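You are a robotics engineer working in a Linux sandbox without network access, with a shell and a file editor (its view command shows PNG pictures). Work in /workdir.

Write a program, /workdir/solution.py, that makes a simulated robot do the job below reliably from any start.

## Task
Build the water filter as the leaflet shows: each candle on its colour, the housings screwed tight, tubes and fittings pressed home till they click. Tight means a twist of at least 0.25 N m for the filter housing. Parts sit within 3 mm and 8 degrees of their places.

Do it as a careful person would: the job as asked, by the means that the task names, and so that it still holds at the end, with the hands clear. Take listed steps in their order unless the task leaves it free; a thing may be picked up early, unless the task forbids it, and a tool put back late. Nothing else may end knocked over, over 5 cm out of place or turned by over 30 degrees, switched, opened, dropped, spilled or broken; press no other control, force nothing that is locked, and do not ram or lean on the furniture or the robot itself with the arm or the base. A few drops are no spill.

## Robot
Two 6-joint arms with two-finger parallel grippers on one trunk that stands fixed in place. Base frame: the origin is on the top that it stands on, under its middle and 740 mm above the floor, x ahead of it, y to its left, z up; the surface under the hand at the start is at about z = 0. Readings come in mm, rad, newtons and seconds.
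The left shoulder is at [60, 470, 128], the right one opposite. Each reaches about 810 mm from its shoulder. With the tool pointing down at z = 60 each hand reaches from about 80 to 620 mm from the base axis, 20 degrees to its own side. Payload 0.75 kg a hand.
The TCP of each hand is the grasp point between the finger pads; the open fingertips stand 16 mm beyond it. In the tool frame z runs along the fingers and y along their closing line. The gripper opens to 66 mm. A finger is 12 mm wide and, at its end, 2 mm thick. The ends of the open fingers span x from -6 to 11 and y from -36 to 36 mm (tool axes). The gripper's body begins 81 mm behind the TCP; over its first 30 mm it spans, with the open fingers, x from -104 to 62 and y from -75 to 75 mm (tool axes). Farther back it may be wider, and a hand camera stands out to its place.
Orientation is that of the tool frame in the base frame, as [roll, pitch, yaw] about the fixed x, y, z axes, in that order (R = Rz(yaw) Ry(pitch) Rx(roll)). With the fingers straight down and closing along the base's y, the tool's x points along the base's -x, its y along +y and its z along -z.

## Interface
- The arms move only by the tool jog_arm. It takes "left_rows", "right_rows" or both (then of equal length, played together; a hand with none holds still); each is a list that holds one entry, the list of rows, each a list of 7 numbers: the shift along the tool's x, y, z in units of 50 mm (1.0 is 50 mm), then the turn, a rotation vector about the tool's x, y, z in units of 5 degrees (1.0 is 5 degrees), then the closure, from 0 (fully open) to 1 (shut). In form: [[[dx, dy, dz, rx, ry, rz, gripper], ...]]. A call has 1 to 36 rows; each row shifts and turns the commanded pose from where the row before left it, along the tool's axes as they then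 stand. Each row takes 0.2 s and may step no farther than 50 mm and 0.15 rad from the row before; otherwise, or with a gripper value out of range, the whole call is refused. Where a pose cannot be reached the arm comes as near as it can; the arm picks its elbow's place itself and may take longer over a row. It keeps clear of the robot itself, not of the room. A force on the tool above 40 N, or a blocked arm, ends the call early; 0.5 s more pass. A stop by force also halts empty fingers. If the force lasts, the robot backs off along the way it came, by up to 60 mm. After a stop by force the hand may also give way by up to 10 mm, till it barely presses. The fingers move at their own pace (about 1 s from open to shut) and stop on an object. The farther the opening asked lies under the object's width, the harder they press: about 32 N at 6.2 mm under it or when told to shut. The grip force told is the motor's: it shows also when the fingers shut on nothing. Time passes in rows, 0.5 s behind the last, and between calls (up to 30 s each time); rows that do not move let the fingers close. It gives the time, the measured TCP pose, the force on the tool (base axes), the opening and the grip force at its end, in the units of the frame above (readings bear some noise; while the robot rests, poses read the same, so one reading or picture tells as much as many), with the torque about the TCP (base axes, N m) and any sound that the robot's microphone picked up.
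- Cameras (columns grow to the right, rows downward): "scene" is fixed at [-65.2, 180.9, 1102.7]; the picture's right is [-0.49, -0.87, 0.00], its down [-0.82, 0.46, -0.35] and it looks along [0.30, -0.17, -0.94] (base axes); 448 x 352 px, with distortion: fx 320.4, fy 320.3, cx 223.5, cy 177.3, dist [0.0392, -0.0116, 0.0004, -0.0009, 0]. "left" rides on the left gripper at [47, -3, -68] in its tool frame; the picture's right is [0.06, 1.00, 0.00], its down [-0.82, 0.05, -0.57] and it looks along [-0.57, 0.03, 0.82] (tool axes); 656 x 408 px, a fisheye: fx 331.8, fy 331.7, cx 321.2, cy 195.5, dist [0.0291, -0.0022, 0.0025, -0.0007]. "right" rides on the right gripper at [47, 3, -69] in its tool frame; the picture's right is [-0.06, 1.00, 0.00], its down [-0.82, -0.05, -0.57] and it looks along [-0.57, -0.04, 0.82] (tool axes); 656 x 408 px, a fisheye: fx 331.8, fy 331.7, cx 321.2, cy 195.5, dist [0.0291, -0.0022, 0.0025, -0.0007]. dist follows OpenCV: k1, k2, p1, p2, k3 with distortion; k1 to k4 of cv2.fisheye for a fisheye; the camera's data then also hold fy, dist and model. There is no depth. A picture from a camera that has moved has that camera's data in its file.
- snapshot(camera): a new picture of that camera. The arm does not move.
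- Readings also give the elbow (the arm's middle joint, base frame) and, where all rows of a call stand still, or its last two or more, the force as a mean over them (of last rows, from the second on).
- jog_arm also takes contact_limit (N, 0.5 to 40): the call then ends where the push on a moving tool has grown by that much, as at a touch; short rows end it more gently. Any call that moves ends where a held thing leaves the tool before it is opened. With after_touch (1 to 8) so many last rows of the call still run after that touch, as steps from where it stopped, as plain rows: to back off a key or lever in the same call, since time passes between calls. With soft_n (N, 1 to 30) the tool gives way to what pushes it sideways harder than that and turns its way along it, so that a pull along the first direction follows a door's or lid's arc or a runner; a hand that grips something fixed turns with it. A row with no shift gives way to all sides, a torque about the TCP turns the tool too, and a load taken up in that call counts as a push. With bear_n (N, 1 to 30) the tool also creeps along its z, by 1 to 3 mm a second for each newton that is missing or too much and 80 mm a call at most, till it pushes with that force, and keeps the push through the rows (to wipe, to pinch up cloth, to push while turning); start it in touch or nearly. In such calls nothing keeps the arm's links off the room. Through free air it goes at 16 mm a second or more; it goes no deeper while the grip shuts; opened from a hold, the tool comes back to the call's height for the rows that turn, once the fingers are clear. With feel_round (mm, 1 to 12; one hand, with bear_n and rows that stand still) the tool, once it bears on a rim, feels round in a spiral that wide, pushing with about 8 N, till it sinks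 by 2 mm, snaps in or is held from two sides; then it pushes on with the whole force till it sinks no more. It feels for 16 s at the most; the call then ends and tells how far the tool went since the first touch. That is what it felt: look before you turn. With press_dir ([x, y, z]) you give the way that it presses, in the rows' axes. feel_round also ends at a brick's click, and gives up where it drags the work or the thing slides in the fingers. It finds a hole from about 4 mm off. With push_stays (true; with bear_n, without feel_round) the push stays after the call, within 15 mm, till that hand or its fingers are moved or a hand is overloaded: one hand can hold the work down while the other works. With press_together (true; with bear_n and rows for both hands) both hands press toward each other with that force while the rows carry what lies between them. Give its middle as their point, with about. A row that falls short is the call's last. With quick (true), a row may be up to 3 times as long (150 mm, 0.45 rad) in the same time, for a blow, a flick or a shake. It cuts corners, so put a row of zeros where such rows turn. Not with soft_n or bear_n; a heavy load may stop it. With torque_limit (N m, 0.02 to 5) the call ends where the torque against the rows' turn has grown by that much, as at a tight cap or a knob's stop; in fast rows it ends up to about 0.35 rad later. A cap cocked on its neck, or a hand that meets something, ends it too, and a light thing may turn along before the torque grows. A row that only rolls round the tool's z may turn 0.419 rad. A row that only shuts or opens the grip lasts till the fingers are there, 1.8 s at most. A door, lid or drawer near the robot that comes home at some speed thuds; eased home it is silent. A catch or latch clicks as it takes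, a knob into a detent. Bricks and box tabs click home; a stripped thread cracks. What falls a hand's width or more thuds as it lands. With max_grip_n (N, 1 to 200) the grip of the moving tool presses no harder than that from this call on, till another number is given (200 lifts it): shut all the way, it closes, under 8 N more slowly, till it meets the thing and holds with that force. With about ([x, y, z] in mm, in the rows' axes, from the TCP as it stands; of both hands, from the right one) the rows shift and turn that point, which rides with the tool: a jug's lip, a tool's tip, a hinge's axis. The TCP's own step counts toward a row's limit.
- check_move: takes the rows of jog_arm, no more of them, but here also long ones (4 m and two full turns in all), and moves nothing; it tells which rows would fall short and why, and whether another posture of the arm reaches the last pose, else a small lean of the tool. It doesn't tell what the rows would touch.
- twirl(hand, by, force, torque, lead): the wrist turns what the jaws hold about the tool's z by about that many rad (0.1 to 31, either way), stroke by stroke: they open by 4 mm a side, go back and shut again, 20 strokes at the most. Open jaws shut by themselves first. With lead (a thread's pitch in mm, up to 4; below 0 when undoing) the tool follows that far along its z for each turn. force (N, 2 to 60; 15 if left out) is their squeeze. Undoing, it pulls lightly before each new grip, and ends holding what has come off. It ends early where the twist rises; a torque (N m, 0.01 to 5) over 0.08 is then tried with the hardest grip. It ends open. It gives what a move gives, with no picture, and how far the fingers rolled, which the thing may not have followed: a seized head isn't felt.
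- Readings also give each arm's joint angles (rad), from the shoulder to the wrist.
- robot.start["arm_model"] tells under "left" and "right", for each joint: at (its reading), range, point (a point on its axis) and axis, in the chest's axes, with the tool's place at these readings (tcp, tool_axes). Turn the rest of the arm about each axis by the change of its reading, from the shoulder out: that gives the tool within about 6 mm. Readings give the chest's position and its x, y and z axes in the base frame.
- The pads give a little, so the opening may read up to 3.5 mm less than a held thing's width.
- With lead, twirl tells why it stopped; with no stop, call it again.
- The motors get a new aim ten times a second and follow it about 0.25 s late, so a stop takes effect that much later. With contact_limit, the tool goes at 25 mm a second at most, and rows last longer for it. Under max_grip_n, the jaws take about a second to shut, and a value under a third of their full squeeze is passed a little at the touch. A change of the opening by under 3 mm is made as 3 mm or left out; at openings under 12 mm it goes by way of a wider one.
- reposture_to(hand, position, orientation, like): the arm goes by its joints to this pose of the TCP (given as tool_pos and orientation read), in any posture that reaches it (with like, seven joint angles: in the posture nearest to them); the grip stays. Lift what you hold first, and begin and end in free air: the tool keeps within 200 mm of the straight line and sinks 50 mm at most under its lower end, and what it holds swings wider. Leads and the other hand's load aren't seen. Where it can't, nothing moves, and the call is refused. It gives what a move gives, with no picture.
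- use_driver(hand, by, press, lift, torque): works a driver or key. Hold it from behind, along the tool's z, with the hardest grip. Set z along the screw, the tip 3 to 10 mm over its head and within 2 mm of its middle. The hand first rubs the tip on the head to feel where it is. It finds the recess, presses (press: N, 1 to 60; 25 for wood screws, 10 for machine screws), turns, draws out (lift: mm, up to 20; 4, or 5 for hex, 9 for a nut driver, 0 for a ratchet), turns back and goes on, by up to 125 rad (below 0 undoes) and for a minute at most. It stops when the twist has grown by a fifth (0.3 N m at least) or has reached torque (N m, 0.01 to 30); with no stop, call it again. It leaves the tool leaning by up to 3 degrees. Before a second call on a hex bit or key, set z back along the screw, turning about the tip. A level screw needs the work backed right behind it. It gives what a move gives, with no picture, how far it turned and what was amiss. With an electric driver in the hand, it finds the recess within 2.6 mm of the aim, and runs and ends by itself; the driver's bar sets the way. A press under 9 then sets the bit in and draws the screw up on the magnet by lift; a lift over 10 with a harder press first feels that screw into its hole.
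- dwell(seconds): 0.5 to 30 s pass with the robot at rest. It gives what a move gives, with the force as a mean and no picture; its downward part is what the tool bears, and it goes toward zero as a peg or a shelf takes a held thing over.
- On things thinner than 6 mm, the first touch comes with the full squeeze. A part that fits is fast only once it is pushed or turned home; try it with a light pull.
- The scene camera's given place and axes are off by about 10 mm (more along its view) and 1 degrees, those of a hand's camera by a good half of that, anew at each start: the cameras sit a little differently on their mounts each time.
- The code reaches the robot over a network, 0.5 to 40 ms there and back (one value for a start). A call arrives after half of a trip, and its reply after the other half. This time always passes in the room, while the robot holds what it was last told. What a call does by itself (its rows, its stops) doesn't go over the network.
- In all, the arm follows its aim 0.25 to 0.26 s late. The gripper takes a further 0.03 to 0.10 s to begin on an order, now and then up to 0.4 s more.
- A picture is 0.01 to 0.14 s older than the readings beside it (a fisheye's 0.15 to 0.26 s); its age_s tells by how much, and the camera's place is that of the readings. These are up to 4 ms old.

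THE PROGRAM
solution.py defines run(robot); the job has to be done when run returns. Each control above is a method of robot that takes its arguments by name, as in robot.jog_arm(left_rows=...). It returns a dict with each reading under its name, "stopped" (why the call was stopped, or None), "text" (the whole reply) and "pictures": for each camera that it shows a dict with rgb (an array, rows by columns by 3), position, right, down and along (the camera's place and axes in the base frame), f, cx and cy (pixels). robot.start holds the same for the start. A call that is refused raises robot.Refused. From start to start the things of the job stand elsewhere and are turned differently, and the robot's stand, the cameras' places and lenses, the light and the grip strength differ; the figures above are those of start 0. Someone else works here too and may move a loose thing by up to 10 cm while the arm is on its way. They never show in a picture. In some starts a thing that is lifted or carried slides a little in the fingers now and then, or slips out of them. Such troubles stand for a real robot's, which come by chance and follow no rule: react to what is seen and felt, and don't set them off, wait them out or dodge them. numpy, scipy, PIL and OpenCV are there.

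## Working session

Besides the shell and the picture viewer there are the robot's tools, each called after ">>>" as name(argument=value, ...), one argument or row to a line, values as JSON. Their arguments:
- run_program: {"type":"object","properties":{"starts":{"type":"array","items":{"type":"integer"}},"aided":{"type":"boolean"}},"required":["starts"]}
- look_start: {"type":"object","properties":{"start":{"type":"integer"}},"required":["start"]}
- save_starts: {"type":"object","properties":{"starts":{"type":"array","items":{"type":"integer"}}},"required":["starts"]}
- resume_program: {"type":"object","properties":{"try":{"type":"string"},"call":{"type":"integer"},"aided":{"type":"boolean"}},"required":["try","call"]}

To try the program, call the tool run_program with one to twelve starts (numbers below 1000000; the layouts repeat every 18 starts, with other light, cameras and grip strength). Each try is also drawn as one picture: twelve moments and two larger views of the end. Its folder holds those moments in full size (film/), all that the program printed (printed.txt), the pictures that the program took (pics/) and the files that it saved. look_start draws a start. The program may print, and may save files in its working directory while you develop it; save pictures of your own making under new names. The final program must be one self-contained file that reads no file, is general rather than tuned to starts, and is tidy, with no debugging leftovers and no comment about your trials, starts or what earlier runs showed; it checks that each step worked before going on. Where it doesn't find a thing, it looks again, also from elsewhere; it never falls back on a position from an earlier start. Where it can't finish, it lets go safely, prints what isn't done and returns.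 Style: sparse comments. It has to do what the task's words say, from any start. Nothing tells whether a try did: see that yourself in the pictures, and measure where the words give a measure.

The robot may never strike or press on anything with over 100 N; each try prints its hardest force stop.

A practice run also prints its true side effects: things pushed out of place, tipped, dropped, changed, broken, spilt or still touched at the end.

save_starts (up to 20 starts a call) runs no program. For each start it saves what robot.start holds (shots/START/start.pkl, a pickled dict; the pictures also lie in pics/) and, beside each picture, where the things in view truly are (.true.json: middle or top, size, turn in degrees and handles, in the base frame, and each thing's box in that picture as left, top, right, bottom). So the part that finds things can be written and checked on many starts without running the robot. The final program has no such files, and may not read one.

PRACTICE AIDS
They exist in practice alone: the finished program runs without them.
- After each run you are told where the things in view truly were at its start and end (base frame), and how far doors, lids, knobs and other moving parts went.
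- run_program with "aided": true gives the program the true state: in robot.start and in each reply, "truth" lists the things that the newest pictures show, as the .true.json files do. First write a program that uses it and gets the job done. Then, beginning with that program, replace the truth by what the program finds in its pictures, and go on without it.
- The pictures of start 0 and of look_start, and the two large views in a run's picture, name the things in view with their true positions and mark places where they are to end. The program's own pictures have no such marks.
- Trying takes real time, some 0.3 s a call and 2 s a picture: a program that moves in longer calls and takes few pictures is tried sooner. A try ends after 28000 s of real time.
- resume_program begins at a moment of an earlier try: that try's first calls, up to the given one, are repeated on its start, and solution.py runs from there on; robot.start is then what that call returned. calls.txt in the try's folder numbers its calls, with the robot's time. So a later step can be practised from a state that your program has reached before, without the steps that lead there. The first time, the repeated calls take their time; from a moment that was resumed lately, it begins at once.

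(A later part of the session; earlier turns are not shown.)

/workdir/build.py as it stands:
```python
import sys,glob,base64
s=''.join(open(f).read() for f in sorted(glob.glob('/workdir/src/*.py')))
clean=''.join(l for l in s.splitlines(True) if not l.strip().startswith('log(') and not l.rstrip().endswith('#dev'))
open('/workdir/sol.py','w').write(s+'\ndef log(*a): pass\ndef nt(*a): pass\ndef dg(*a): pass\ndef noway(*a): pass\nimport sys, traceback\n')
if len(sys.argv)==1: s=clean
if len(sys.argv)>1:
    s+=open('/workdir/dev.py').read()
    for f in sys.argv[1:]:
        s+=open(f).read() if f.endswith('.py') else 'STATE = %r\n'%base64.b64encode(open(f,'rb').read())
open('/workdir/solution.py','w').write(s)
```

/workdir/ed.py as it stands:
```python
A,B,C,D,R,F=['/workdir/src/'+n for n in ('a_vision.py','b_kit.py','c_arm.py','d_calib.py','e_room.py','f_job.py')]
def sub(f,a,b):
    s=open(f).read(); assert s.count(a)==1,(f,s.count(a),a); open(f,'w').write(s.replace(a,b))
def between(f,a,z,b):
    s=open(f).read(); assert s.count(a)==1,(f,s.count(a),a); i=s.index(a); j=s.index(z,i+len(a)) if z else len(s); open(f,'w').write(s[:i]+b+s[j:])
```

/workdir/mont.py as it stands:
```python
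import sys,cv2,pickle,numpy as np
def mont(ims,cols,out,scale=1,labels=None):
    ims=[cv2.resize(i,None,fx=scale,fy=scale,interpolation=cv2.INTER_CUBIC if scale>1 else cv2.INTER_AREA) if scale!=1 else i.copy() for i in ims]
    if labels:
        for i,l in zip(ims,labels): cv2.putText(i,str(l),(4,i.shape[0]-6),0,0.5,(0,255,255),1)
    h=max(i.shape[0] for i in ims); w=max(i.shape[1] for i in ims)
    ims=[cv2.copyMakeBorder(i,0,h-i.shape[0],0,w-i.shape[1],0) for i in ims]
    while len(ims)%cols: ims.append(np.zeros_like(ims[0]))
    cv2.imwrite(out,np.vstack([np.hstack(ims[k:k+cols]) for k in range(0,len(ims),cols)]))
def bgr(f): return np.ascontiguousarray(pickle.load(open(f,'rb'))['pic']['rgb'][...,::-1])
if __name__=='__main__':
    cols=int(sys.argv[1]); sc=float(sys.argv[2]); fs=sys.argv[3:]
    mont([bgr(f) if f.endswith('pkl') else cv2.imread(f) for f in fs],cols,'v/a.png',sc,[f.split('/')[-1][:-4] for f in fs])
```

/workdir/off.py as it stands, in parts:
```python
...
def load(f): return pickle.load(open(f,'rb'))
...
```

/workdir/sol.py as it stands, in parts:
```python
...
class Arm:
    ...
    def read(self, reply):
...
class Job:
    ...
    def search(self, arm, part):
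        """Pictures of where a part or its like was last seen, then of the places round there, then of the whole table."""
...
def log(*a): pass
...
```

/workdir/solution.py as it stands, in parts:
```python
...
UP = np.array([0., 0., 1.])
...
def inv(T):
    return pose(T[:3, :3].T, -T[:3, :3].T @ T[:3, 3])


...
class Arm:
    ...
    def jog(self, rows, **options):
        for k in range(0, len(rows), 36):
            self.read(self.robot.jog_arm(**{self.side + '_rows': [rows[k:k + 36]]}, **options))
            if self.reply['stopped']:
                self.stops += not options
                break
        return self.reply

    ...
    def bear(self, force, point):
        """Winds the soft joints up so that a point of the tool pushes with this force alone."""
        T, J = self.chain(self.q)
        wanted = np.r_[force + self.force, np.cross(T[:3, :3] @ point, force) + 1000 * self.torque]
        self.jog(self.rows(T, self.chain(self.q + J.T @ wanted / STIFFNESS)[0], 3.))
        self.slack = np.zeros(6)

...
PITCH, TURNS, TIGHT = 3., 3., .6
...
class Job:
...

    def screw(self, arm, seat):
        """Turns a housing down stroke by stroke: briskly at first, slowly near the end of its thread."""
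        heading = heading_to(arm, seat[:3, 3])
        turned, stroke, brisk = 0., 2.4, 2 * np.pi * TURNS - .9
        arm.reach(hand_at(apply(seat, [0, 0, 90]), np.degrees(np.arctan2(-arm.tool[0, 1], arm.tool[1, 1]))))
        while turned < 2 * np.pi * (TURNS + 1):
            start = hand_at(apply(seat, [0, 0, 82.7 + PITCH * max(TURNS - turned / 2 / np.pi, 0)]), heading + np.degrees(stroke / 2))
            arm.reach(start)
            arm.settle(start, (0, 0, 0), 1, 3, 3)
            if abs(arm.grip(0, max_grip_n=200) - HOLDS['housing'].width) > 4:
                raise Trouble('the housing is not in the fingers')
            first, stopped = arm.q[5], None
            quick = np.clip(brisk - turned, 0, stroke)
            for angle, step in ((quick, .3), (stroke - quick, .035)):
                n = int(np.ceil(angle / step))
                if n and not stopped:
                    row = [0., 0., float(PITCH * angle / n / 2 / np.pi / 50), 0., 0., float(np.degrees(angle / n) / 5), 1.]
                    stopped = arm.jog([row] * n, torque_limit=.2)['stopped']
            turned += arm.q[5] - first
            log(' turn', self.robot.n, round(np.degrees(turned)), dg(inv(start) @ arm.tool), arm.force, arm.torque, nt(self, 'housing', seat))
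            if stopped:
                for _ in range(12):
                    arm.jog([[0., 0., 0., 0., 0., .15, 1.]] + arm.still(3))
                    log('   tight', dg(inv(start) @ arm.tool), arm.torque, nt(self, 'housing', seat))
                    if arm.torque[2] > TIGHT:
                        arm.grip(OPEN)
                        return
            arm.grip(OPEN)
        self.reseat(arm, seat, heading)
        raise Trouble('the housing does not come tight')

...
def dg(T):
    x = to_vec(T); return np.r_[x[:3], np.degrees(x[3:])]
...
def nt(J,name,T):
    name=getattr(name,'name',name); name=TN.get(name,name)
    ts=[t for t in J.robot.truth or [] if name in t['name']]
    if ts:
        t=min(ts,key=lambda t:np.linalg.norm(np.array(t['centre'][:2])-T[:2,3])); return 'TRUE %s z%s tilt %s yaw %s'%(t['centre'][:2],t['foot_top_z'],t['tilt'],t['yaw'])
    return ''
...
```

```bash
cd /workdir && sed -n 188,298p runs/055_start1067/log.txt | grep -v "track\|hand \| head \[\|spare\|width" | sed -E 's/([0-9]\.[0-9]{2})[0-9]+/\1/g; s/ +/ /g' | cut -c1-210
```

```text
===== housing 419 466.9
 plan right 1 lean 8 from [ 0.12 0.07 -0.99] to [ 0.1 0.1 -0.99] 53
 at [0.34 0.22 0.36 0.28 0.13 0.07] [ 8.9 1.4 -1.5]
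 over 448 [ 0.42 -0.04 12.36 -0.32 -0.02 -0.12] [ 1.8 4.2 -1.4]
 in [-0.19 0.42 9.16 -0.17 -0.06 0.13] [-0.6 0.7 8.5]
 turn 454 137 [ -0.66 -0.37 2.12 -0.2 1.08 136.86] [-5.4 -9.6 -0.2] [0.44 0.21 0.18] TRUE [319.0, -61.0] z[42.0, 142.0] tilt 0 yaw 149.0
 turn 460 273 [ -0.79 0.27 -1.89 0.07 -0.95 136.18] [2.3 6.7 0.8] [-0.75 -0.01 0.17] TRUE [319.0, -61.0] z[41.0, 141.0] tilt 0 yaw 12.0
 turn 466 410 [ -0.64 -0.72 3.01 -0.37 -0.12 136.29] [-1.3 -4. 0.5] [-0.31 -0.12 0.16] TRUE [318.0, -60.0] z[40.0, 140.0] tilt 0 yaw -124.0
 turn 470 547 [ -1.06 0.35 2.46 0.08 0.01 136.86] [ 2.9 4.8 -0.5] [-0.27 -0.3 0.15] TRUE [317.0, -61.0] z[39.0, 139.0] tilt 0 yaw 99.0
 turn 476 683 [ -2.89 1.99 0.72 -0.31 0.02 136.29] [4.1 7.1 6.8] [-0.55 0.29 0.14] TRUE [317.0, -61.0] z[37.0, 137.0] tilt 0 yaw -38.0
 turn 482 820 [ -2.36 1.27 0.78 0.37 0.13 136.29] [-0.5 0.6 0.4] [-0.69 0.21 0.15] TRUE [317.0, -61.0] z[36.0, 136.0] tilt 0 yaw -175.0
 turn 489 957 [ -2.5 1.52 -0.31 -1.69 0.74 137.09] [-6.2 -7. 0.1] [0.66 0.03 0.12] TRUE [317.0, -60.0] z[35.0, 135.0] tilt 0 yaw 48.0
 #495 t=595 jog_arm stopped in row 30 (right hand): the torque grew by the amount asked []
 turn 495 1085 [ -2.02 2.37 -0.01 -0.76 -0.59 127.7 ] [-0.7 -0.5 -0.6] [-0.36 0.03 -0.12] TRUE [317.0, -61.0] z[34.0, 134.0] tilt 0 yaw -78.0
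 tight [ -2.02 2.37 -0.01 -0.76 -0.59 127.7 ] [-0.3 0.09 0.22] TRUE [317.0, -61.0] z[34.0, 134.0] tilt 0 yaw -78.0
 tight [ -2.02 2.37 -0.01 -0.76 -0.6 127.81] [-0.1 0.1 0.42] TRUE [317.0, -61.0] z[34.0, 134.0] tilt 0 yaw -78.0
 tight [ -1.97 2.29 -0.01 -0.7 -0.48 128.21] [0.13 0.09 0.76] TRUE [317.0, -61.0] z[34.0, 134.0] tilt 0 yaw -78.0
 AFTER housing 503 [-0.04 -0.26 -0.22 -0.03 0.2 -0.16] 89 103 TRUE [317.0, -61.0] z[34.0, 134.0] tilt 0 yaw -79.0 
STATE 504
===== housing 504 604.1
 plan right 0 lean 0 from [ 0.01 -0. -1. ] to [ 0. 0. -1.] 53
 at [ 1.21 -0.14 0.16 -0.76 -0.05 -0.13] [-0.7 -0.6 2.1]
 over 536 [-0.11 0.05 13.2 0.13 0.05 0.44] [-0.8 -2.4 -0.6]
 in [ 4.67 2.02 9.79 0.32 -0.71 0.05] [ 0.9 -0.4 7.6]
 turn 543 136 [ 0.42 -0.78 0.82 -0.45 0.09 136.12] [7.8 8.2 0.4] [-0.06 -0.04 0.17] TRUE [328.0, -151.0] z[42.0, 142.0] tilt 0 yaw 148.0
 turn 548 273 [ 1.15 -0.94 -0.95 0.76 -0.43 136.23] [2.9 3. 1.8] [-0.65 0.24 0.17] TRUE [327.0, -151.0] z[41.0, 141.0] tilt 0 yaw 10.0
 turn 553 409 [ 1.82 -1.71 0.24 0.61 0.35 136.29] [-2.5 -4.9 0.4] [-0.66 0.17 0.19] TRUE [327.0, -151.0] z[40.0, 140.0] tilt 0 yaw -127.0
 turn 559 546 [ 1.03 1.18 0.68 0.58 0.12 137.2 ] [ 5.2 4.5 -0.4] [-0.69 0.37 0.12] TRUE [325.0, -152.0] z[39.0, 139.0] tilt 0 yaw 94.0
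 turn 565 683 [ 1.59 -0.8 0.88 -0.7 0.49 137.38] [-5.3 -7.7 -0.7] [ 0.65 -0.26 0.18] TRUE [326.0, -151.0] z[37.0, 137.0] tilt 0 yaw -43.0
 turn 570 820 [ 0.95 0.35 2.32 -0.4 0.22 136.52] [ 6.6 7.4 -0.1] [ 0.29 -0.16 0.21] TRUE [326.0, -152.0] z[36.0, 136.0] tilt 0 yaw -180.0
 turn 577 957 [ 1.61 -0.65 2.21 0.05 0.97 137.43] [ 0.4 -3.2 4.8] [0.56 0.13 0.15] TRUE [326.0, -152.0] z[35.0, 135.0] tilt 0 yaw 43.0
 turn 583 1093 [ 0.74 0.27 1.73 0.87 0.23 136.11] [ 3.7 4.1 -1.2] [-0.4 0.02 0.25] TRUE [326.0, -152.0] z[34.0, 134.0] tilt 0 yaw -94.0
 #588 t=744 jog_arm stopped in row 3 (right hand): the torque grew by the amount asked []
 turn 588 1097 [-0.21 0.54 -0.9 0.07 0.01 3.23] [-2.4 -2.6 0. ] [ 0.01 0.19 -0.16] TRUE [326.0, -152.0] z[34.0, 134.0] tilt 0 yaw -97.0
 tight [-0.21 0.54 -0.9 0.07 0.01 3.23] [0.05 0.1 0.03] TRUE [326.0, -152.0] z[34.0, 134.0] tilt 0 yaw -97.0
 tight [-0.29 0.49 -0.9 0.07 -0.05 3.29] [0.02 0.09 0.37] TRUE [326.0, -152.0] z[34.0, 134.0] tilt 0 yaw -97.0
 tight [-0.21 0.54 -0.9 0.07 0. 3.92] [-0.04 0.21 0.41] TRUE [326.0, -152.0] z[34.0, 134.0] tilt 0 yaw -98.0
 tight [-0.21 0.54 -0.9 0.07 0.05 4.72] [0.01 0.24 0.46] TRUE [326.0, -152.0] z[34.0, 134.0] tilt 0 yaw -99.0
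 tight [-0.21 0.54 -0.89 0.01 0.05 5.01] [-0.02 0.2 0.6 ] TRUE [326.0, -152.0] z[34.0, 134.0] tilt 0 yaw -99.0
 tight [-0.29 0.49 -0.89 0.01 0.04 5.7 ] [-0.13 0.38 0.59] TRUE [326.0, -152.0] z[34.0, 134.0] tilt 0 yaw -100.0
 tight [-0.3 0.49 -0.9 0.07 0.04 6.38] [-0.11 0.41 0.71] TRUE [326.0, -152.0] z[34.0, 134.0] tilt 0 yaw -100.0
 TROUBLE 600 the head is not where it was
 head again 604 [ 0.95 -3.19 -0.56 -0.05 0.01 -17.83] 311 563
 #610 t=772 jog_arm stopped in row 2 (right hand): the torque grew by the amount asked []
 turn 610 3 [ 6.75 -1.47 2.62 -0.81 0.8 3.33] [ 0.9 -3. 0.2] [-0.14 0.01 -0.39] TRUE [327.0, -149.0] z[34.0, 134.0] tilt 0 yaw -104.0
 tight [ 6.89 -1.51 2.61 -0.75 0.75 3.04] [-0.19 0.39 -0.29] TRUE [327.0, -149.0] z[34.0, 134.0] tilt 0 yaw -104.0
 tight [ 6.89 -1.51 2.61 -0.75 0.75 3.04] [-0.2 0.33 0.14] TRUE [327.0, -149.0] z[34.0, 134.0] tilt 0 yaw -104.0
 tight [ 6.89 -1.51 2.61 -0.75 0.75 3.04] [-0.01 0.34 0.39] TRUE [327.0, -149.0] z[34.0, 134.0] tilt 0 yaw -104.0
 tight [ 6.88 -1.51 2.61 -0.69 0.98 3.27] [0.04 0.27 0.73] TRUE [327.0, -149.0] z[34.0, 134.0] tilt 0 yaw -104.0
 AFTER housing 619 [-1.02 0.53 -0.9 -0.16 0.15 -0.28] 79 115 TRUE [327.0, -149.0] z[34.0, 134.0] tilt 0 yaw -104.0 
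STATE 620
===== housing 620 782.7
 plan right 0 lean 0 from [-0. 0. -1.] to [ 0. 0. -1.] 53
 at [ 0.36 -0.12 -0.13 0.14 0.49 0.03] [1. 1.5 4.1]
 #633 t=798 jog_arm stopped in row 5 (right hand): the held thing left the tool ['heard: thud']
 TROUBLE 633 the right arm was stopped on its way
 sought 637 1 [array([ 428.14, -158.79, 2.67])]
 lies 646 [ 426.08 -158.79 -0.96] 0.02 -0.97 361 540 TRUE [423.0, -157.0] z[0.0, 100.0] tilt 0 yaw -68.0
 plan right 2 lean 0 from [-0. -0. -1.] to [ 0. 0. -1.] 53
 at [ 0.14 0.21 0.23 -0.34 -0.01 0.03] [-8.2 -7.8 -2.5]
 over 672 [ 0.23 -0.19 13.97 -0.2 0.29 -0.21] [0. 0.1 2.7]
 in [ 0.18 0.28 10.08 0.09 -0.14 0.03] [ 2. 0. 14.9]
 turn 680 137 [ 0.33 -0.85 0.89 0.33 -0.1 136.65] [-3.4 -3. 0.3] [-0.43 -0.02 0.17] TRUE [307.0, -237.0] z[42.0, 142.0] tilt 0 yaw -169.0
 turn 685 273 [ -0.62 1.25 -0.16 0.35 0.13 136.02] [3.5 2.7 0.2] [-0.55 0.34 0.15] TRUE [306.0, -237.0] z[41.0, 141.0] tilt 0 yaw 55.0
 turn 690 409 [ -1.13 0.94 0.43 -0.21 0.53 136.37] [-4.3 -5.3 0. ] [ 0.55 -0.09 0.11] TRUE [306.0, -237.0] z[40.0, 140.0] tilt 0 yaw -82.0
 turn 696 546 [ -0.37 0.94 1.16 -0.07 -0.67 136.94] [ 6.5 6.9 -0.2] [-0.72 0.31 0.19] TRUE [306.0, -237.0] z[38.0, 139.0] tilt 0 yaw 140.0
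 turn 703 683 [ -0.22 0.58 1.93 -0.1 -0.17 136.53] [7.2 6.7 1.2] [-0.47 0.27 0.12] TRUE [306.0, -237.0] z[37.0, 137.0] tilt 0 yaw 3.0
 turn 708 820 [ -0.72 1.02 1.12 -0.28 0.55 136.42] [-5. -5.5 -0.4] [ 0.35 -0.1 0.22] TRUE [306.0, -237.0] z[36.0, 136.0] tilt 0 yaw -134.0
 turn 713 956 [ -1.23 1.7 0.64 0.39 -0.12 135.44] [5.2 3.9 1.3] [-0.88 0.37 0.17] TRUE [306.0, -237.0] z[35.0, 135.0] tilt 0 yaw 89.0
 #721 t=950 jog_arm stopped in row 29 (right hand): the torque grew by the amount asked []
 turn 721 1083 [ -0.92 0.96 0.83 0.1 0.49 126.73] [-0.5 0.4 -0.2] [ 0.13 -0.29 -0.24] TRUE [307.0, -237.0] z[34.0, 134.0] tilt 0 yaw -38.0
 tight [ -0.92 0.96 0.83 0.1 0.49 126.73] [ 0.1 -0.01 -0.07] TRUE [307.0, -237.0] z[34.0, 134.0] tilt 0 yaw -38.0
 tight [ -0.92 0.96 0.83 0.1 0.49 126.85] [0.05 0.04 0.44] TRUE [307.0, -237.0] z[34.0, 134.0] tilt 0 yaw -38.0
 tight [ -0.92 0.96 0.83 0.09 0.49 126.96] [0.09 0.08 0.6 ] TRUE [307.0, -237.0] z[34.0, 134.0] tilt 0 yaw -38.0
 tight [ -0.92 0.96 0.84 0.03 0.52 127.31] [0.27 0.08 0.82] TRUE [307.0, -237.0] z[34.0, 134.0] tilt 0 yaw -38.0
 AFTER housing 730 [ 0.11 -0.06 0.06 -0.3 0.08 0.2 ] 89 104 TRUE [307.0, -237.0] z[34.0, 134.0] tilt 0 yaw -38.0 
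STATE 731
```

```bash
cd /workdir && cat > tq.py <<'EOF'
import glob,re,sys
for d in sorted(glob.glob('runs/%s*'%sys.argv[1])):
    out=[]
    for sec in open(d+'/log.txt').read().split('===== ')[1:]:
        if not sec.startswith('housing'): continue
        tz=lambda l,k:float(re.findall(r'\[([^\]]*)\]',l)[k].split()[-1])
        turns=[tz(l,2) for l in sec.split('\n') if l.startswith(' turn')]
        tight=[tz(l,1) for l in sec.split('\n') if l.startswith('   tight')]
        out.append('%.2f/%.2f>'%(turns[-2],turns[-1])+' '.join('%d'%round(100*t) for t in tight))
    print(d[-4:],' | '.join(out))
EOF
python3 tq.py 055; python3 tq.py 044; python3 tq.py 043
```

```text
1016 0.17/-0.09>-4 45 59 66 | 0.14/-0.11>20 43 59 75 | 0.12/-0.09>31 50 62
1028 0.19/-0.53>-23 14 31 43 49 40 58 64 | 0.09/-0.34>8 21 66 | 0.20/-0.31>-4 39 61
1067 0.12/-0.12>22 42 76 | -0.16/-0.39>3 37 41 46 60 59 71 -29 14 39 73 | 0.17/-0.24>-7 44 60 82
1085 0.15/-0.11>16 34 61 | 0.18/-0.23>0 44 66 | 0.42/-0.66>-19 14 37 78
1102 0.15/-0.21>-15 36 51 61 | 0.10/-0.33>-1 45 65 | 0.12/-0.11>20 42 69
1104 0.18/-0.08>-10 43 64 | 0.15/-0.20>14 38 60 86 | 0.12/-0.32>-11 9 50 79
1125 0.16/-0.11>17 42 64 | 0.15/-0.24>1 34 63 | 0.25/0.00>35 44 64
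1128 0.13/-0.17>0 43 64 | 0.16/-0.07>3 53 71 | 0.13/-0.13>7 47 73
1131 0.14/-0.14>0 44 57 67 | 0.20/-0.12>22 43 56 62 | 0.12/-0.55>-3 10 43 47 54 60 63
1169 0.15/-0.19>17 42 79 | 0.12/-0.07>4 52 63 | 0.07/-0.24>-6 18 55 63
1199 0.16/-0.15>16 36 64 | 0.12/-0.18>2 22 60 70 | 0.35/-0.34>-1 19 53 60 65
t193 0.11/-0.32>-3 21 72 | 0.12/-0.27>2 17 64 | 0.10/-0.21>9 39 64
t191 0.10/-0.13>-6 43 70 | 0.14/-0.29>-6 36 62 | 0.18/-0.80>-37 3 47 49 73
t200 0.17/-0.01>18 43 56 62 | 0.25/-0.13>0 35 55 62 | 0.10/-0.58>-10 23 46 85
t201 0.15/-0.47>-19 21 37 72 | 0.12/-0.23>-2 42 58 69 | 0.19/-0.06>23 41 56 67
t180 0.19/-0.30>-14 32 50 49 54 51 54 59 60 67 | 0.17/-0.05>25 49 56 65 | 0.15/-0.15>8 43 72
```

```bash
cd /workdir && sed -n 217,232p runs/055_start1067/log.txt | sed -E 's/([0-9]\.[0-9]{2})[0-9]+/\1/g; s/ +/ /g' | cut -c1-160; cat > t15.py <<'EOF'
from off import *
for f in sorted(glob.glob('runs/055_start1067/p0[456]*.pkl')):
    n=int(f[-8:-4])
    if 440<n<625:
        t={x['name']:x['centre'][:2] for x in load(f)['truth'] if 'candle' in x['name'] and 'bung' not in x['name'] or 'base' in x['name']}
        print(n,t)
EOF
python3 t15.py; ls runs/055_start1067/film; sed -n '536,600p' runs/055_start1067/calls.txt | awk '{printf "%s:%s ",$1,$2}'
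```

```text
===== housing 504 604.1
 plan right 0 lean 0 from [ 0.01 -0. -1. ] to [ 0. 0. -1.] 53
 track 510 [-0.14 0.43 -0.42 -0.1 0.13 -0. ] 74 102
 track 513 [ 0.25 0.74 -0.39 0.12 0.02 0. ] 76 106
 at [ 1.21 -0.14 0.16 -0.76 -0.05 -0.13] [-0.7 -0.6 2.1]
 width 53.8 33.1
 hand 524 [-0.62 -0.28 0.13 -0.24 -0.32 0.03] 80 92
 spare 7.0
 head [ 0.95 -0.81 -0.07 -0.03 0.01 0.02] 142 150
 hand 530 [ 0.36 0.14 -0.18 -0.16 -0.03 0.01] 72 90
 spare 6.9
 head [ 0.6 0.12 -0.29 -0.12 -0.14 -0.03] 115 150
 over 536 [-0.11 0.05 13.2 0.13 0.05 0.44] [-0.8 -2.4 -0.6]
 in [ 4.67 2.02 9.79 0.32 -0.71 0.05] [ 0.9 -0.4 7.6]
 turn 543 136 [ 0.42 -0.78 0.82 -0.45 0.09 136.12] [7.8 8.2 0.4] [-0.06 -0.04 0.17] TRUE [328.0, -151.0] z[42.0, 142.0] tilt 0 yaw 148.0
 turn 548 273 [ 1.15 -0.94 -0.95 0.76 -0.43 136.23] [2.9 3. 1.8] [-0.65 0.24 0.17] TRUE [327.0, -151.0] z[41.0, 141.0] tilt 0 yaw 10.0
445 {'sediment candle': [318.0, -60.0], 'carbon candle': [327.0, -151.0], 'mineral candle': [337.0, -240.0]}
503 {'sediment candle': [316.0, -60.0], 'carbon candle': [326.0, -151.0], 'mineral candle': [336.0, -240.0]}
507 {'sediment candle': [316.0, -60.0], 'carbon candle': [326.0, -151.0], 'mineral candle': [336.0, -240.0]}
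510 {'sediment candle': [316.0, -60.0], 'carbon candle': [326.0, -151.0], 'mineral candle': [336.0, -240.0]}
513 {'sediment candle': [316.0, -60.0], 'carbon candle': [326.0, -151.0], 'mineral candle': [336.0, -240.0]}
524 {'sediment candle': [316.0, -60.0], 'carbon candle': [326.0, -151.0], 'mineral candle': [336.0, -240.0]}
530 {'sediment candle': [316.0, -60.0], 'carbon candle': [326.0, -151.0], 'mineral candle': [336.0, -240.0]}
600 {'sediment candle': [344.0, -63.0], 'carbon candle': [326.0, -151.0], 'mineral candle': [308.0, -240.0]}
604 {'sediment candle': [344.0, -63.0], 'carbon candle': [326.0, -151.0], 'mineral candle': [308.0, -240.0]}
619 {'sediment candle': [346.0, -60.0], 'carbon candle': [327.0, -149.0], 'mineral candle': [307.0, -237.0]}
623 {'sediment candle': [346.0, -60.0], 'carbon candle': [327.0, -149.0], 'mineral candle': [307.0, -237.0]}
00_0s.png
01_39s.png
02_89s.png
03_134s.png
04_212s.png
05_297s.png
06_458s.png
07_634s.png
08_783s.png
09_923s.png
10_1137s.png
11_1304s.png
536:636.5 537:638.2 538:640.1 539:640.9 540:643.3 541:644.0 542:645.6 543:648.9 544:650.5 545:654.6 546:655.3 547:657.0 548:659.9 549:661.4 550:665.4 551:666.1 552:667.7 553:671.4 554:673.0 555:677.1 556:677.8 557:678.5 558:679.9 559:683.2 560:684.7 561:688.8 562:689.5 563:690.3 564:691.4 565:693.9 566:695.5 567:699.8 568:700.5 569:702.2 570:705.5 571:707.4 572:711.6 573:712.3 574:713.0 575:713.7 576:715.4 577:717.9 578:719.4 579:723.6 580:724.3 581:725.4 582:727.7 583:734.8 584:736.8 585:740.7 586:741.5 587:743.1 588:744.4 589:745.7 590:747.0 591:748.4 592:749.7 593:751.0 594:752.3 595:753.6 596:754.8 597:756.5 598:757.4 599:758.1 600:758.2 
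```

```bash
cd /workdir && cat > cnt.py <<'EOF'
import glob,re,sys
for d in sorted(glob.glob('runs/%s*'%sys.argv[1])):
    out=[]
    for sec in open(d+'/log.txt').read().split('===== ')[1:]:
        name=re.match(r'[a-z ]+',sec)[0].strip().split()[-1]; n=re.search(r'\d+',sec)[0]
        o,a=sec.count('\n over '),sec.count('\n AFTER')
        if o>1 or a>1+(name=='ring'): out.append('%s@%s:o%d,a%d'%(name,n,o,a))
    print(d.split('start')[1],*out)
EOF
python3 cnt.py 055
```

```text
1016 ring@64:o0,a4 ring@187:o0,a3
1028
1067
1085 ring@96:o0,a3 ring@169:o0,a5 bung@378:o2,a1
1102 ring@64:o0,a7 ring@207:o0,a5
1104
1125 ring@102:o0,a4
1128 ring@103:o0,a4
1131 ring@155:o0,a3 elbow@851:o2,a1
1169
1199
193 ring@64:o0,a4 ring@184:o0,a3
```

```bash
cd /workdir && cat > e2.py <<'EOF'
from ed import *
sub(F,'''        """Turns a housing down stroke by stroke: briskly at first, slowly near the end of its thread."""
''','''        """Turns a housing down stroke by stroke. Near the end it goes slowly and bears down, so that the head cannot turn along."""
''')
between(F,'''            first, stopped = arm.q[5], None
''','''            turned += arm.q[5] - first
''','''            first, quick = arm.q[5], np.clip(brisk - turned, 0, stroke)
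            stopped = self.twist(arm, quick, .3)
            if quick < stroke and not stopped:
                arm.bear(-12 * UP, 0 * UP)
                stopped = self.twist(arm, stroke - quick, .035)
''')
sub(F,'''            if stopped:
                for _ in range(12):''','''            if stopped:
                arm.bear(-12 * UP, 0 * UP)
                for _ in range(12):''')
sub(F,"log('   tight', dg(inv(start) @ arm.tool), arm.torque, nt(","log('   tight', dg(inv(start) @ arm.tool), arm.torque, arm.force, nt(")
sub(F,'''    def screw(self, arm, seat):
''','''    def twist(self, arm, angle, step):
        """Turns the hand along the thread; tells whether the twist rose on the way."""
        n = int(np.ceil(angle / step))
        rows = [[0., 0., float(PITCH * angle / n / 2 / np.pi / 50), 0., 0., float(np.degrees(angle / n) / 5), 1.] for _ in range(n)]
        return n > 0 and arm.jog(rows, torque_limit=.2)['stopped']

    def screw(self, arm, seat):
''')
EOF
python3 e2.py && python3 build.py exp.py && grep -n "def twist" -A40 solution.py | cut -c1-150 && rm -rf runs/055_start1{016,028,085,125,128,131,169,199,104} runs/044* runs/043* runs/041*; du -sh .
```

```text
2025:    def twist(self, arm, angle, step):
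2026-        """Turns the hand along the thread; tells whether the twist rose on the way."""
2027-        n = int(np.ceil(angle / step))
2028-        rows = [[0., 0., float(PITCH * angle / n / 2 / np.pi / 50), 0., 0., float(np.degrees(angle / n) / 5), 1.] for _ in range(n)]
2029-        return n > 0 and arm.jog(rows, torque_limit=.2)['stopped']
2030-
2031-    def screw(self, arm, seat):
2032-        """Turns a housing down stroke by stroke. Near the end it goes slowly and bears down, so that the head cannot turn along."""
2033-        heading = heading_to(arm, seat[:3, 3])
2034-        turned, stroke, brisk = 0., 2.4, 2 * np.pi * TURNS - .9
2035-        arm.reach(hand_at(apply(seat, [0, 0, 90]), np.degrees(np.arctan2(-arm.tool[0, 1], arm.tool[1, 1]))))
2036-        while turned < 2 * np.pi * (TURNS + 1):
2037-            start = hand_at(apply(seat, [0, 0, 82.7 + PITCH * max(TURNS - turned / 2 / np.pi, 0)]), heading + np.degrees(stroke / 2))
2038-            arm.reach(start)
2039-            arm.settle(start, (0, 0, 0), 1, 3, 3)
2040-            if abs(arm.grip(0, max_grip_n=200) - HOLDS['housing'].width) > 4:
2041-                raise Trouble('the housing is not in the fingers')
2042-            first, quick = arm.q[5], np.clip(brisk - turned, 0, stroke)
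2043-            stopped = self.twist(arm, quick, .3)
2044-            if quick < stroke and not stopped:
2045-                arm.bear(-12 * UP, 0 * UP)
2046-                stopped = self.twist(arm, stroke - quick, .035)
2047-            turned += arm.q[5] - first
2048-            log(' turn', self.robot.n, round(np.degrees(turned)), dg(inv(start) @ arm.tool), arm.force, arm.torque, nt(self, 'housing', seat))
2049-            if stopped:
2050-                arm.bear(-12 * UP, 0 * UP)
2051-                for _ in range(12):
2052-                    arm.jog([[0., 0., 0., 0., 0., .15, 1.]] + arm.still(3))
2053-                    log('   tight', dg(inv(start) @ arm.tool), arm.torque, arm.force, nt(self, 'housing', seat))
2054-                    if arm.torque[2] > TIGHT:
2055-                        arm.grip(OPEN)
2056-                        return
2057-            arm.grip(OPEN)
2058-        self.reseat(arm, seat, heading)
2059-        raise Trouble('the housing does not come tight')
2060-
2061-    def reseat(self, arm, seat, heading):
2062-        """A housing that spins freely has missed its thread: lifts it a little and sets it down again."""
2063-        T = hand_at(apply(seat, [0, 0, 80]), heading)
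2064-        arm.reach(T)
2065-        arm.settle(T, (0, 0, 0), 1, 2, 4)
602M	.
```

```bash
cd /workdir && ls && ls runs && wc solution.py src/*
```

```text
F.pkl
G.pkl
T.pkl
a.txt
b.txt
base.py
build.py
cnt.py
det.py
dev.py
dry.py
ds.py
e1.py
e2.py
ed.py
ends.py
exp.py
exp2.py
exp_drop.py
exp_mech.py
exp_prep.py
fm.py
geo.py
idx.pkl
idx.py
lg.py
mont.py
moved.py
off.py
pd.py
pics
pm.py
poses.pkl
poses2.pkl
runs
sec.py
sh.py
shape.py
shots
smoke.py
sol.py
solution.py
solution_041.py
src
src_025
src_026
src_040
src_041
src_044
start0
t1.py
t10.py
t11.py
t12.py
t13.py
t14.py
t15.py
t2.py
t3.py
t4.py
t5.py
t6.py
t7.py
t8.py
t9.py
tails.npy
tails.py
tq.py
v
vis.py
055_start1067
055_start1102
055_start193

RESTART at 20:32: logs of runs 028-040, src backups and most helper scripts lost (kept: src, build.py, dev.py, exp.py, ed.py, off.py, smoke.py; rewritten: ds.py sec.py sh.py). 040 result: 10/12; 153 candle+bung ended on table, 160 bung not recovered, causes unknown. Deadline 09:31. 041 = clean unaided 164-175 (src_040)
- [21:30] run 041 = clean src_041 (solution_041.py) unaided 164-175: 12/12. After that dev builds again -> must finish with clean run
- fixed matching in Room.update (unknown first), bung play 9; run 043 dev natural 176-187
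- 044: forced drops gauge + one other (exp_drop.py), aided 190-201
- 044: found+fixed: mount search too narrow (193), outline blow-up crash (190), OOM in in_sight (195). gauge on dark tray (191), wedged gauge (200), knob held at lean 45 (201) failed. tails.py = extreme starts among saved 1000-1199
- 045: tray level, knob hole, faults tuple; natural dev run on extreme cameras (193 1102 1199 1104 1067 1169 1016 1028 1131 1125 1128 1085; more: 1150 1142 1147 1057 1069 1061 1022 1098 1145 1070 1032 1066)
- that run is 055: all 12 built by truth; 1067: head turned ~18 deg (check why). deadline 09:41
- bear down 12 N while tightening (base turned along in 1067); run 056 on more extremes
  2470  16402 128785 solution.py
   404   2322  16908 src/a_vision.py
   258   1887  13961 src/b_kit.py
   220   1288  10693 src/c_arm.py
    97    586   4644 src/d_calib.py
   436   3319  25192 src/e_room.py
   964   6539  52802 src/f_job.py
  4849  32343 252985 total
```

```bash
cd /workdir && grep -n "def twist" -A75 src/f_job.py | head -160
```

```text
610:    def twist(self, arm, angle, step):
611-        """Turns the hand along the thread; tells whether the twist rose on the way."""
612-        n = int(np.ceil(angle / step))
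613-        rows = [[0., 0., float(PITCH * angle / n / 2 / np.pi / 50), 0., 0., float(np.degrees(angle / n) / 5), 1.] for _ in range(n)]
614-        return n > 0 and arm.jog(rows, torque_limit=.2)['stopped']
615-
616-    def screw(self, arm, seat):
617-        """Turns a housing down stroke by stroke. Near the end it goes slowly and bears down, so that the head cannot turn along."""
618-        heading = heading_to(arm, seat[:3, 3])
619-        turned, stroke, brisk = 0., 2.4, 2 * np.pi * TURNS - .9
620-        arm.reach(hand_at(apply(seat, [0, 0, 90]), np.degrees(np.arctan2(-arm.tool[0, 1], arm.tool[1, 1]))))
621-        while turned < 2 * np.pi * (TURNS + 1):
622-            start = hand_at(apply(seat, [0, 0, 82.7 + PITCH * max(TURNS - turned / 2 / np.pi, 0)]), heading + np.degrees(stroke / 2))
623-            arm.reach(start)
624-            arm.settle(start, (0, 0, 0), 1, 3, 3)
625-            if abs(arm.grip(0, max_grip_n=200) - HOLDS['housing'].width) > 4:
626-                raise Trouble('the housing is not in the fingers')
627-            first, quick = arm.q[5], np.clip(brisk - turned, 0, stroke)
628-            stopped = self.twist(arm, quick, .3)
629-            if quick < stroke and not stopped:
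630-                arm.bear(-12 * UP, 0 * UP)
631-                stopped = self.twist(arm, stroke - quick, .035)
632-            turned += arm.q[5] - first
633-            log(' turn', self.robot.n, round(np.degrees(turned)), dg(inv(start) @ arm.tool), arm.force, arm.torque, nt(self, 'housing', seat))
634-            if stopped:
635-                arm.bear(-12 * UP, 0 * UP)
636-                for _ in range(12):
637-                    arm.jog([[0., 0., 0., 0., 0., .15, 1.]] + arm.still(3))
638-                    log('   tight', dg(inv(start) @ arm.tool), arm.torque, arm.force, nt(self, 'housing', seat))
639-                    if arm.torque[2] > TIGHT:
640-                        arm.grip(OPEN)
641-                        return
642-            arm.grip(OPEN)
643-        self.reseat(arm, seat, heading)
644-        raise Trouble('the housing does not come tight')
645-
646-    def reseat(self, arm, seat, heading):
647-        """A housing that spins freely has missed its thread: lifts it a little and sets it down again."""
648-        T = hand_at(apply(seat, [0, 0, 80]), heading)
649-        arm.reach(T)
650-        arm.settle(T, (0, 0, 0), 1, 2, 4)
651-        arm.grip(0)
652-        arm.move(shift(z=15) @ T, stride=3)
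653-        arm.settle(shift(z=15) @ T, (0, 0, 80), .7, 6, 4)
654-        arm.move(shift(z=6) @ T, stride=2, wait=1)
655-        log(' reseated', dg(inv(T) @ arm.tool), arm.force, nt(self, 'housing', seat))
656-        arm.grip(OPEN)
657-
658-    def let_go(self, arm):
659-        part = self.loads[arm]
660-        part.T, part.hold, self.loads[arm] = arm.tool @ part.hold, None, None
661-        arm.grip(min(max(arm.width, part.width) + 12, OPEN))
662-
663-    def inspect(self, arm, part, leeway=0.):
664-        """Draws back and tells whether a part is home: by its click, or else by how it looks."""
665-        room, socket = self.room, SOCKETS[part.sort]
666-        arm.back_off(80 if part.sort == 'spout' else 40)
667-        part.T = room.head @ part.place
668-        if socket.clicks and 'snap' in arm.heard:
669-            log(' AFTER snap', self.robot.n, nt(self, part, part.T))
670-            return True
671-        if part.sort == 'ring':
672-            arm.move(pose(p=(part.T - arm.tool)[:3, 3] * [1, 1, 0]) @ arm.tool)
673-        arm.grip(OPEN)
674-        picture = arm.look()
675-        head = self.see_head(picture, part)
676-        screens = room.screens(part) + (list(posts_at(head, HEAD_POSTS)) if part.sort == 'ring' else [])
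677-        nudges = [shift(z=6), shift(z=12), *around(4)]
678-        found = refine(picture.behind(screens), part.kind.model, head @ part.place, spread(3, 4), nudges=nudges, enough=.5)
679-        off = inv(head @ part.place) @ found.T
680-        log(' AFTER', part.sort, self.robot.n, dg(off), found.hits, found.tried, nt(self, part, found.T), arm.heard)
681-        if part.sort == 'housing':
682-            room.move_head(head)
683-        part.T = room.head @ part.place @ off
684-        there = found.hits > .35 * found.tried and np.hypot(*off[:2, 3]) < 4
685-        part.fitted = there or part.sort == 'housing'
```

```bash
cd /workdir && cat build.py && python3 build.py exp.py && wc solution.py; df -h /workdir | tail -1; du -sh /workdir
```

```text
import sys,glob,base64
s=''.join(open(f).read() for f in sorted(glob.glob('/workdir/src/*.py')))
clean=''.join(l for l in s.splitlines(True) if not l.strip().startswith('log(') and not l.rstrip().endswith('#dev'))
open('/workdir/sol.py','w').write(s+'\ndef log(*a): pass\ndef nt(*a): pass\ndef dg(*a): pass\ndef noway(*a): pass\nimport sys, traceback\n')
if len(sys.argv)==1: s=clean
if len(sys.argv)>1:
    s+=open('/workdir/dev.py').read()
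    for f in sys.argv[1:]:
        s+=open(f).read() if f.endswith('.py') else 'STATE = %r\n'%base64.b64encode(open(f,'rb').read())
open('/workdir/solution.py','w').write(s)
  2470  16402 128785 solution.py
/dev/vda        252G  2.4G   79G   3% /
602M	/workdir
```

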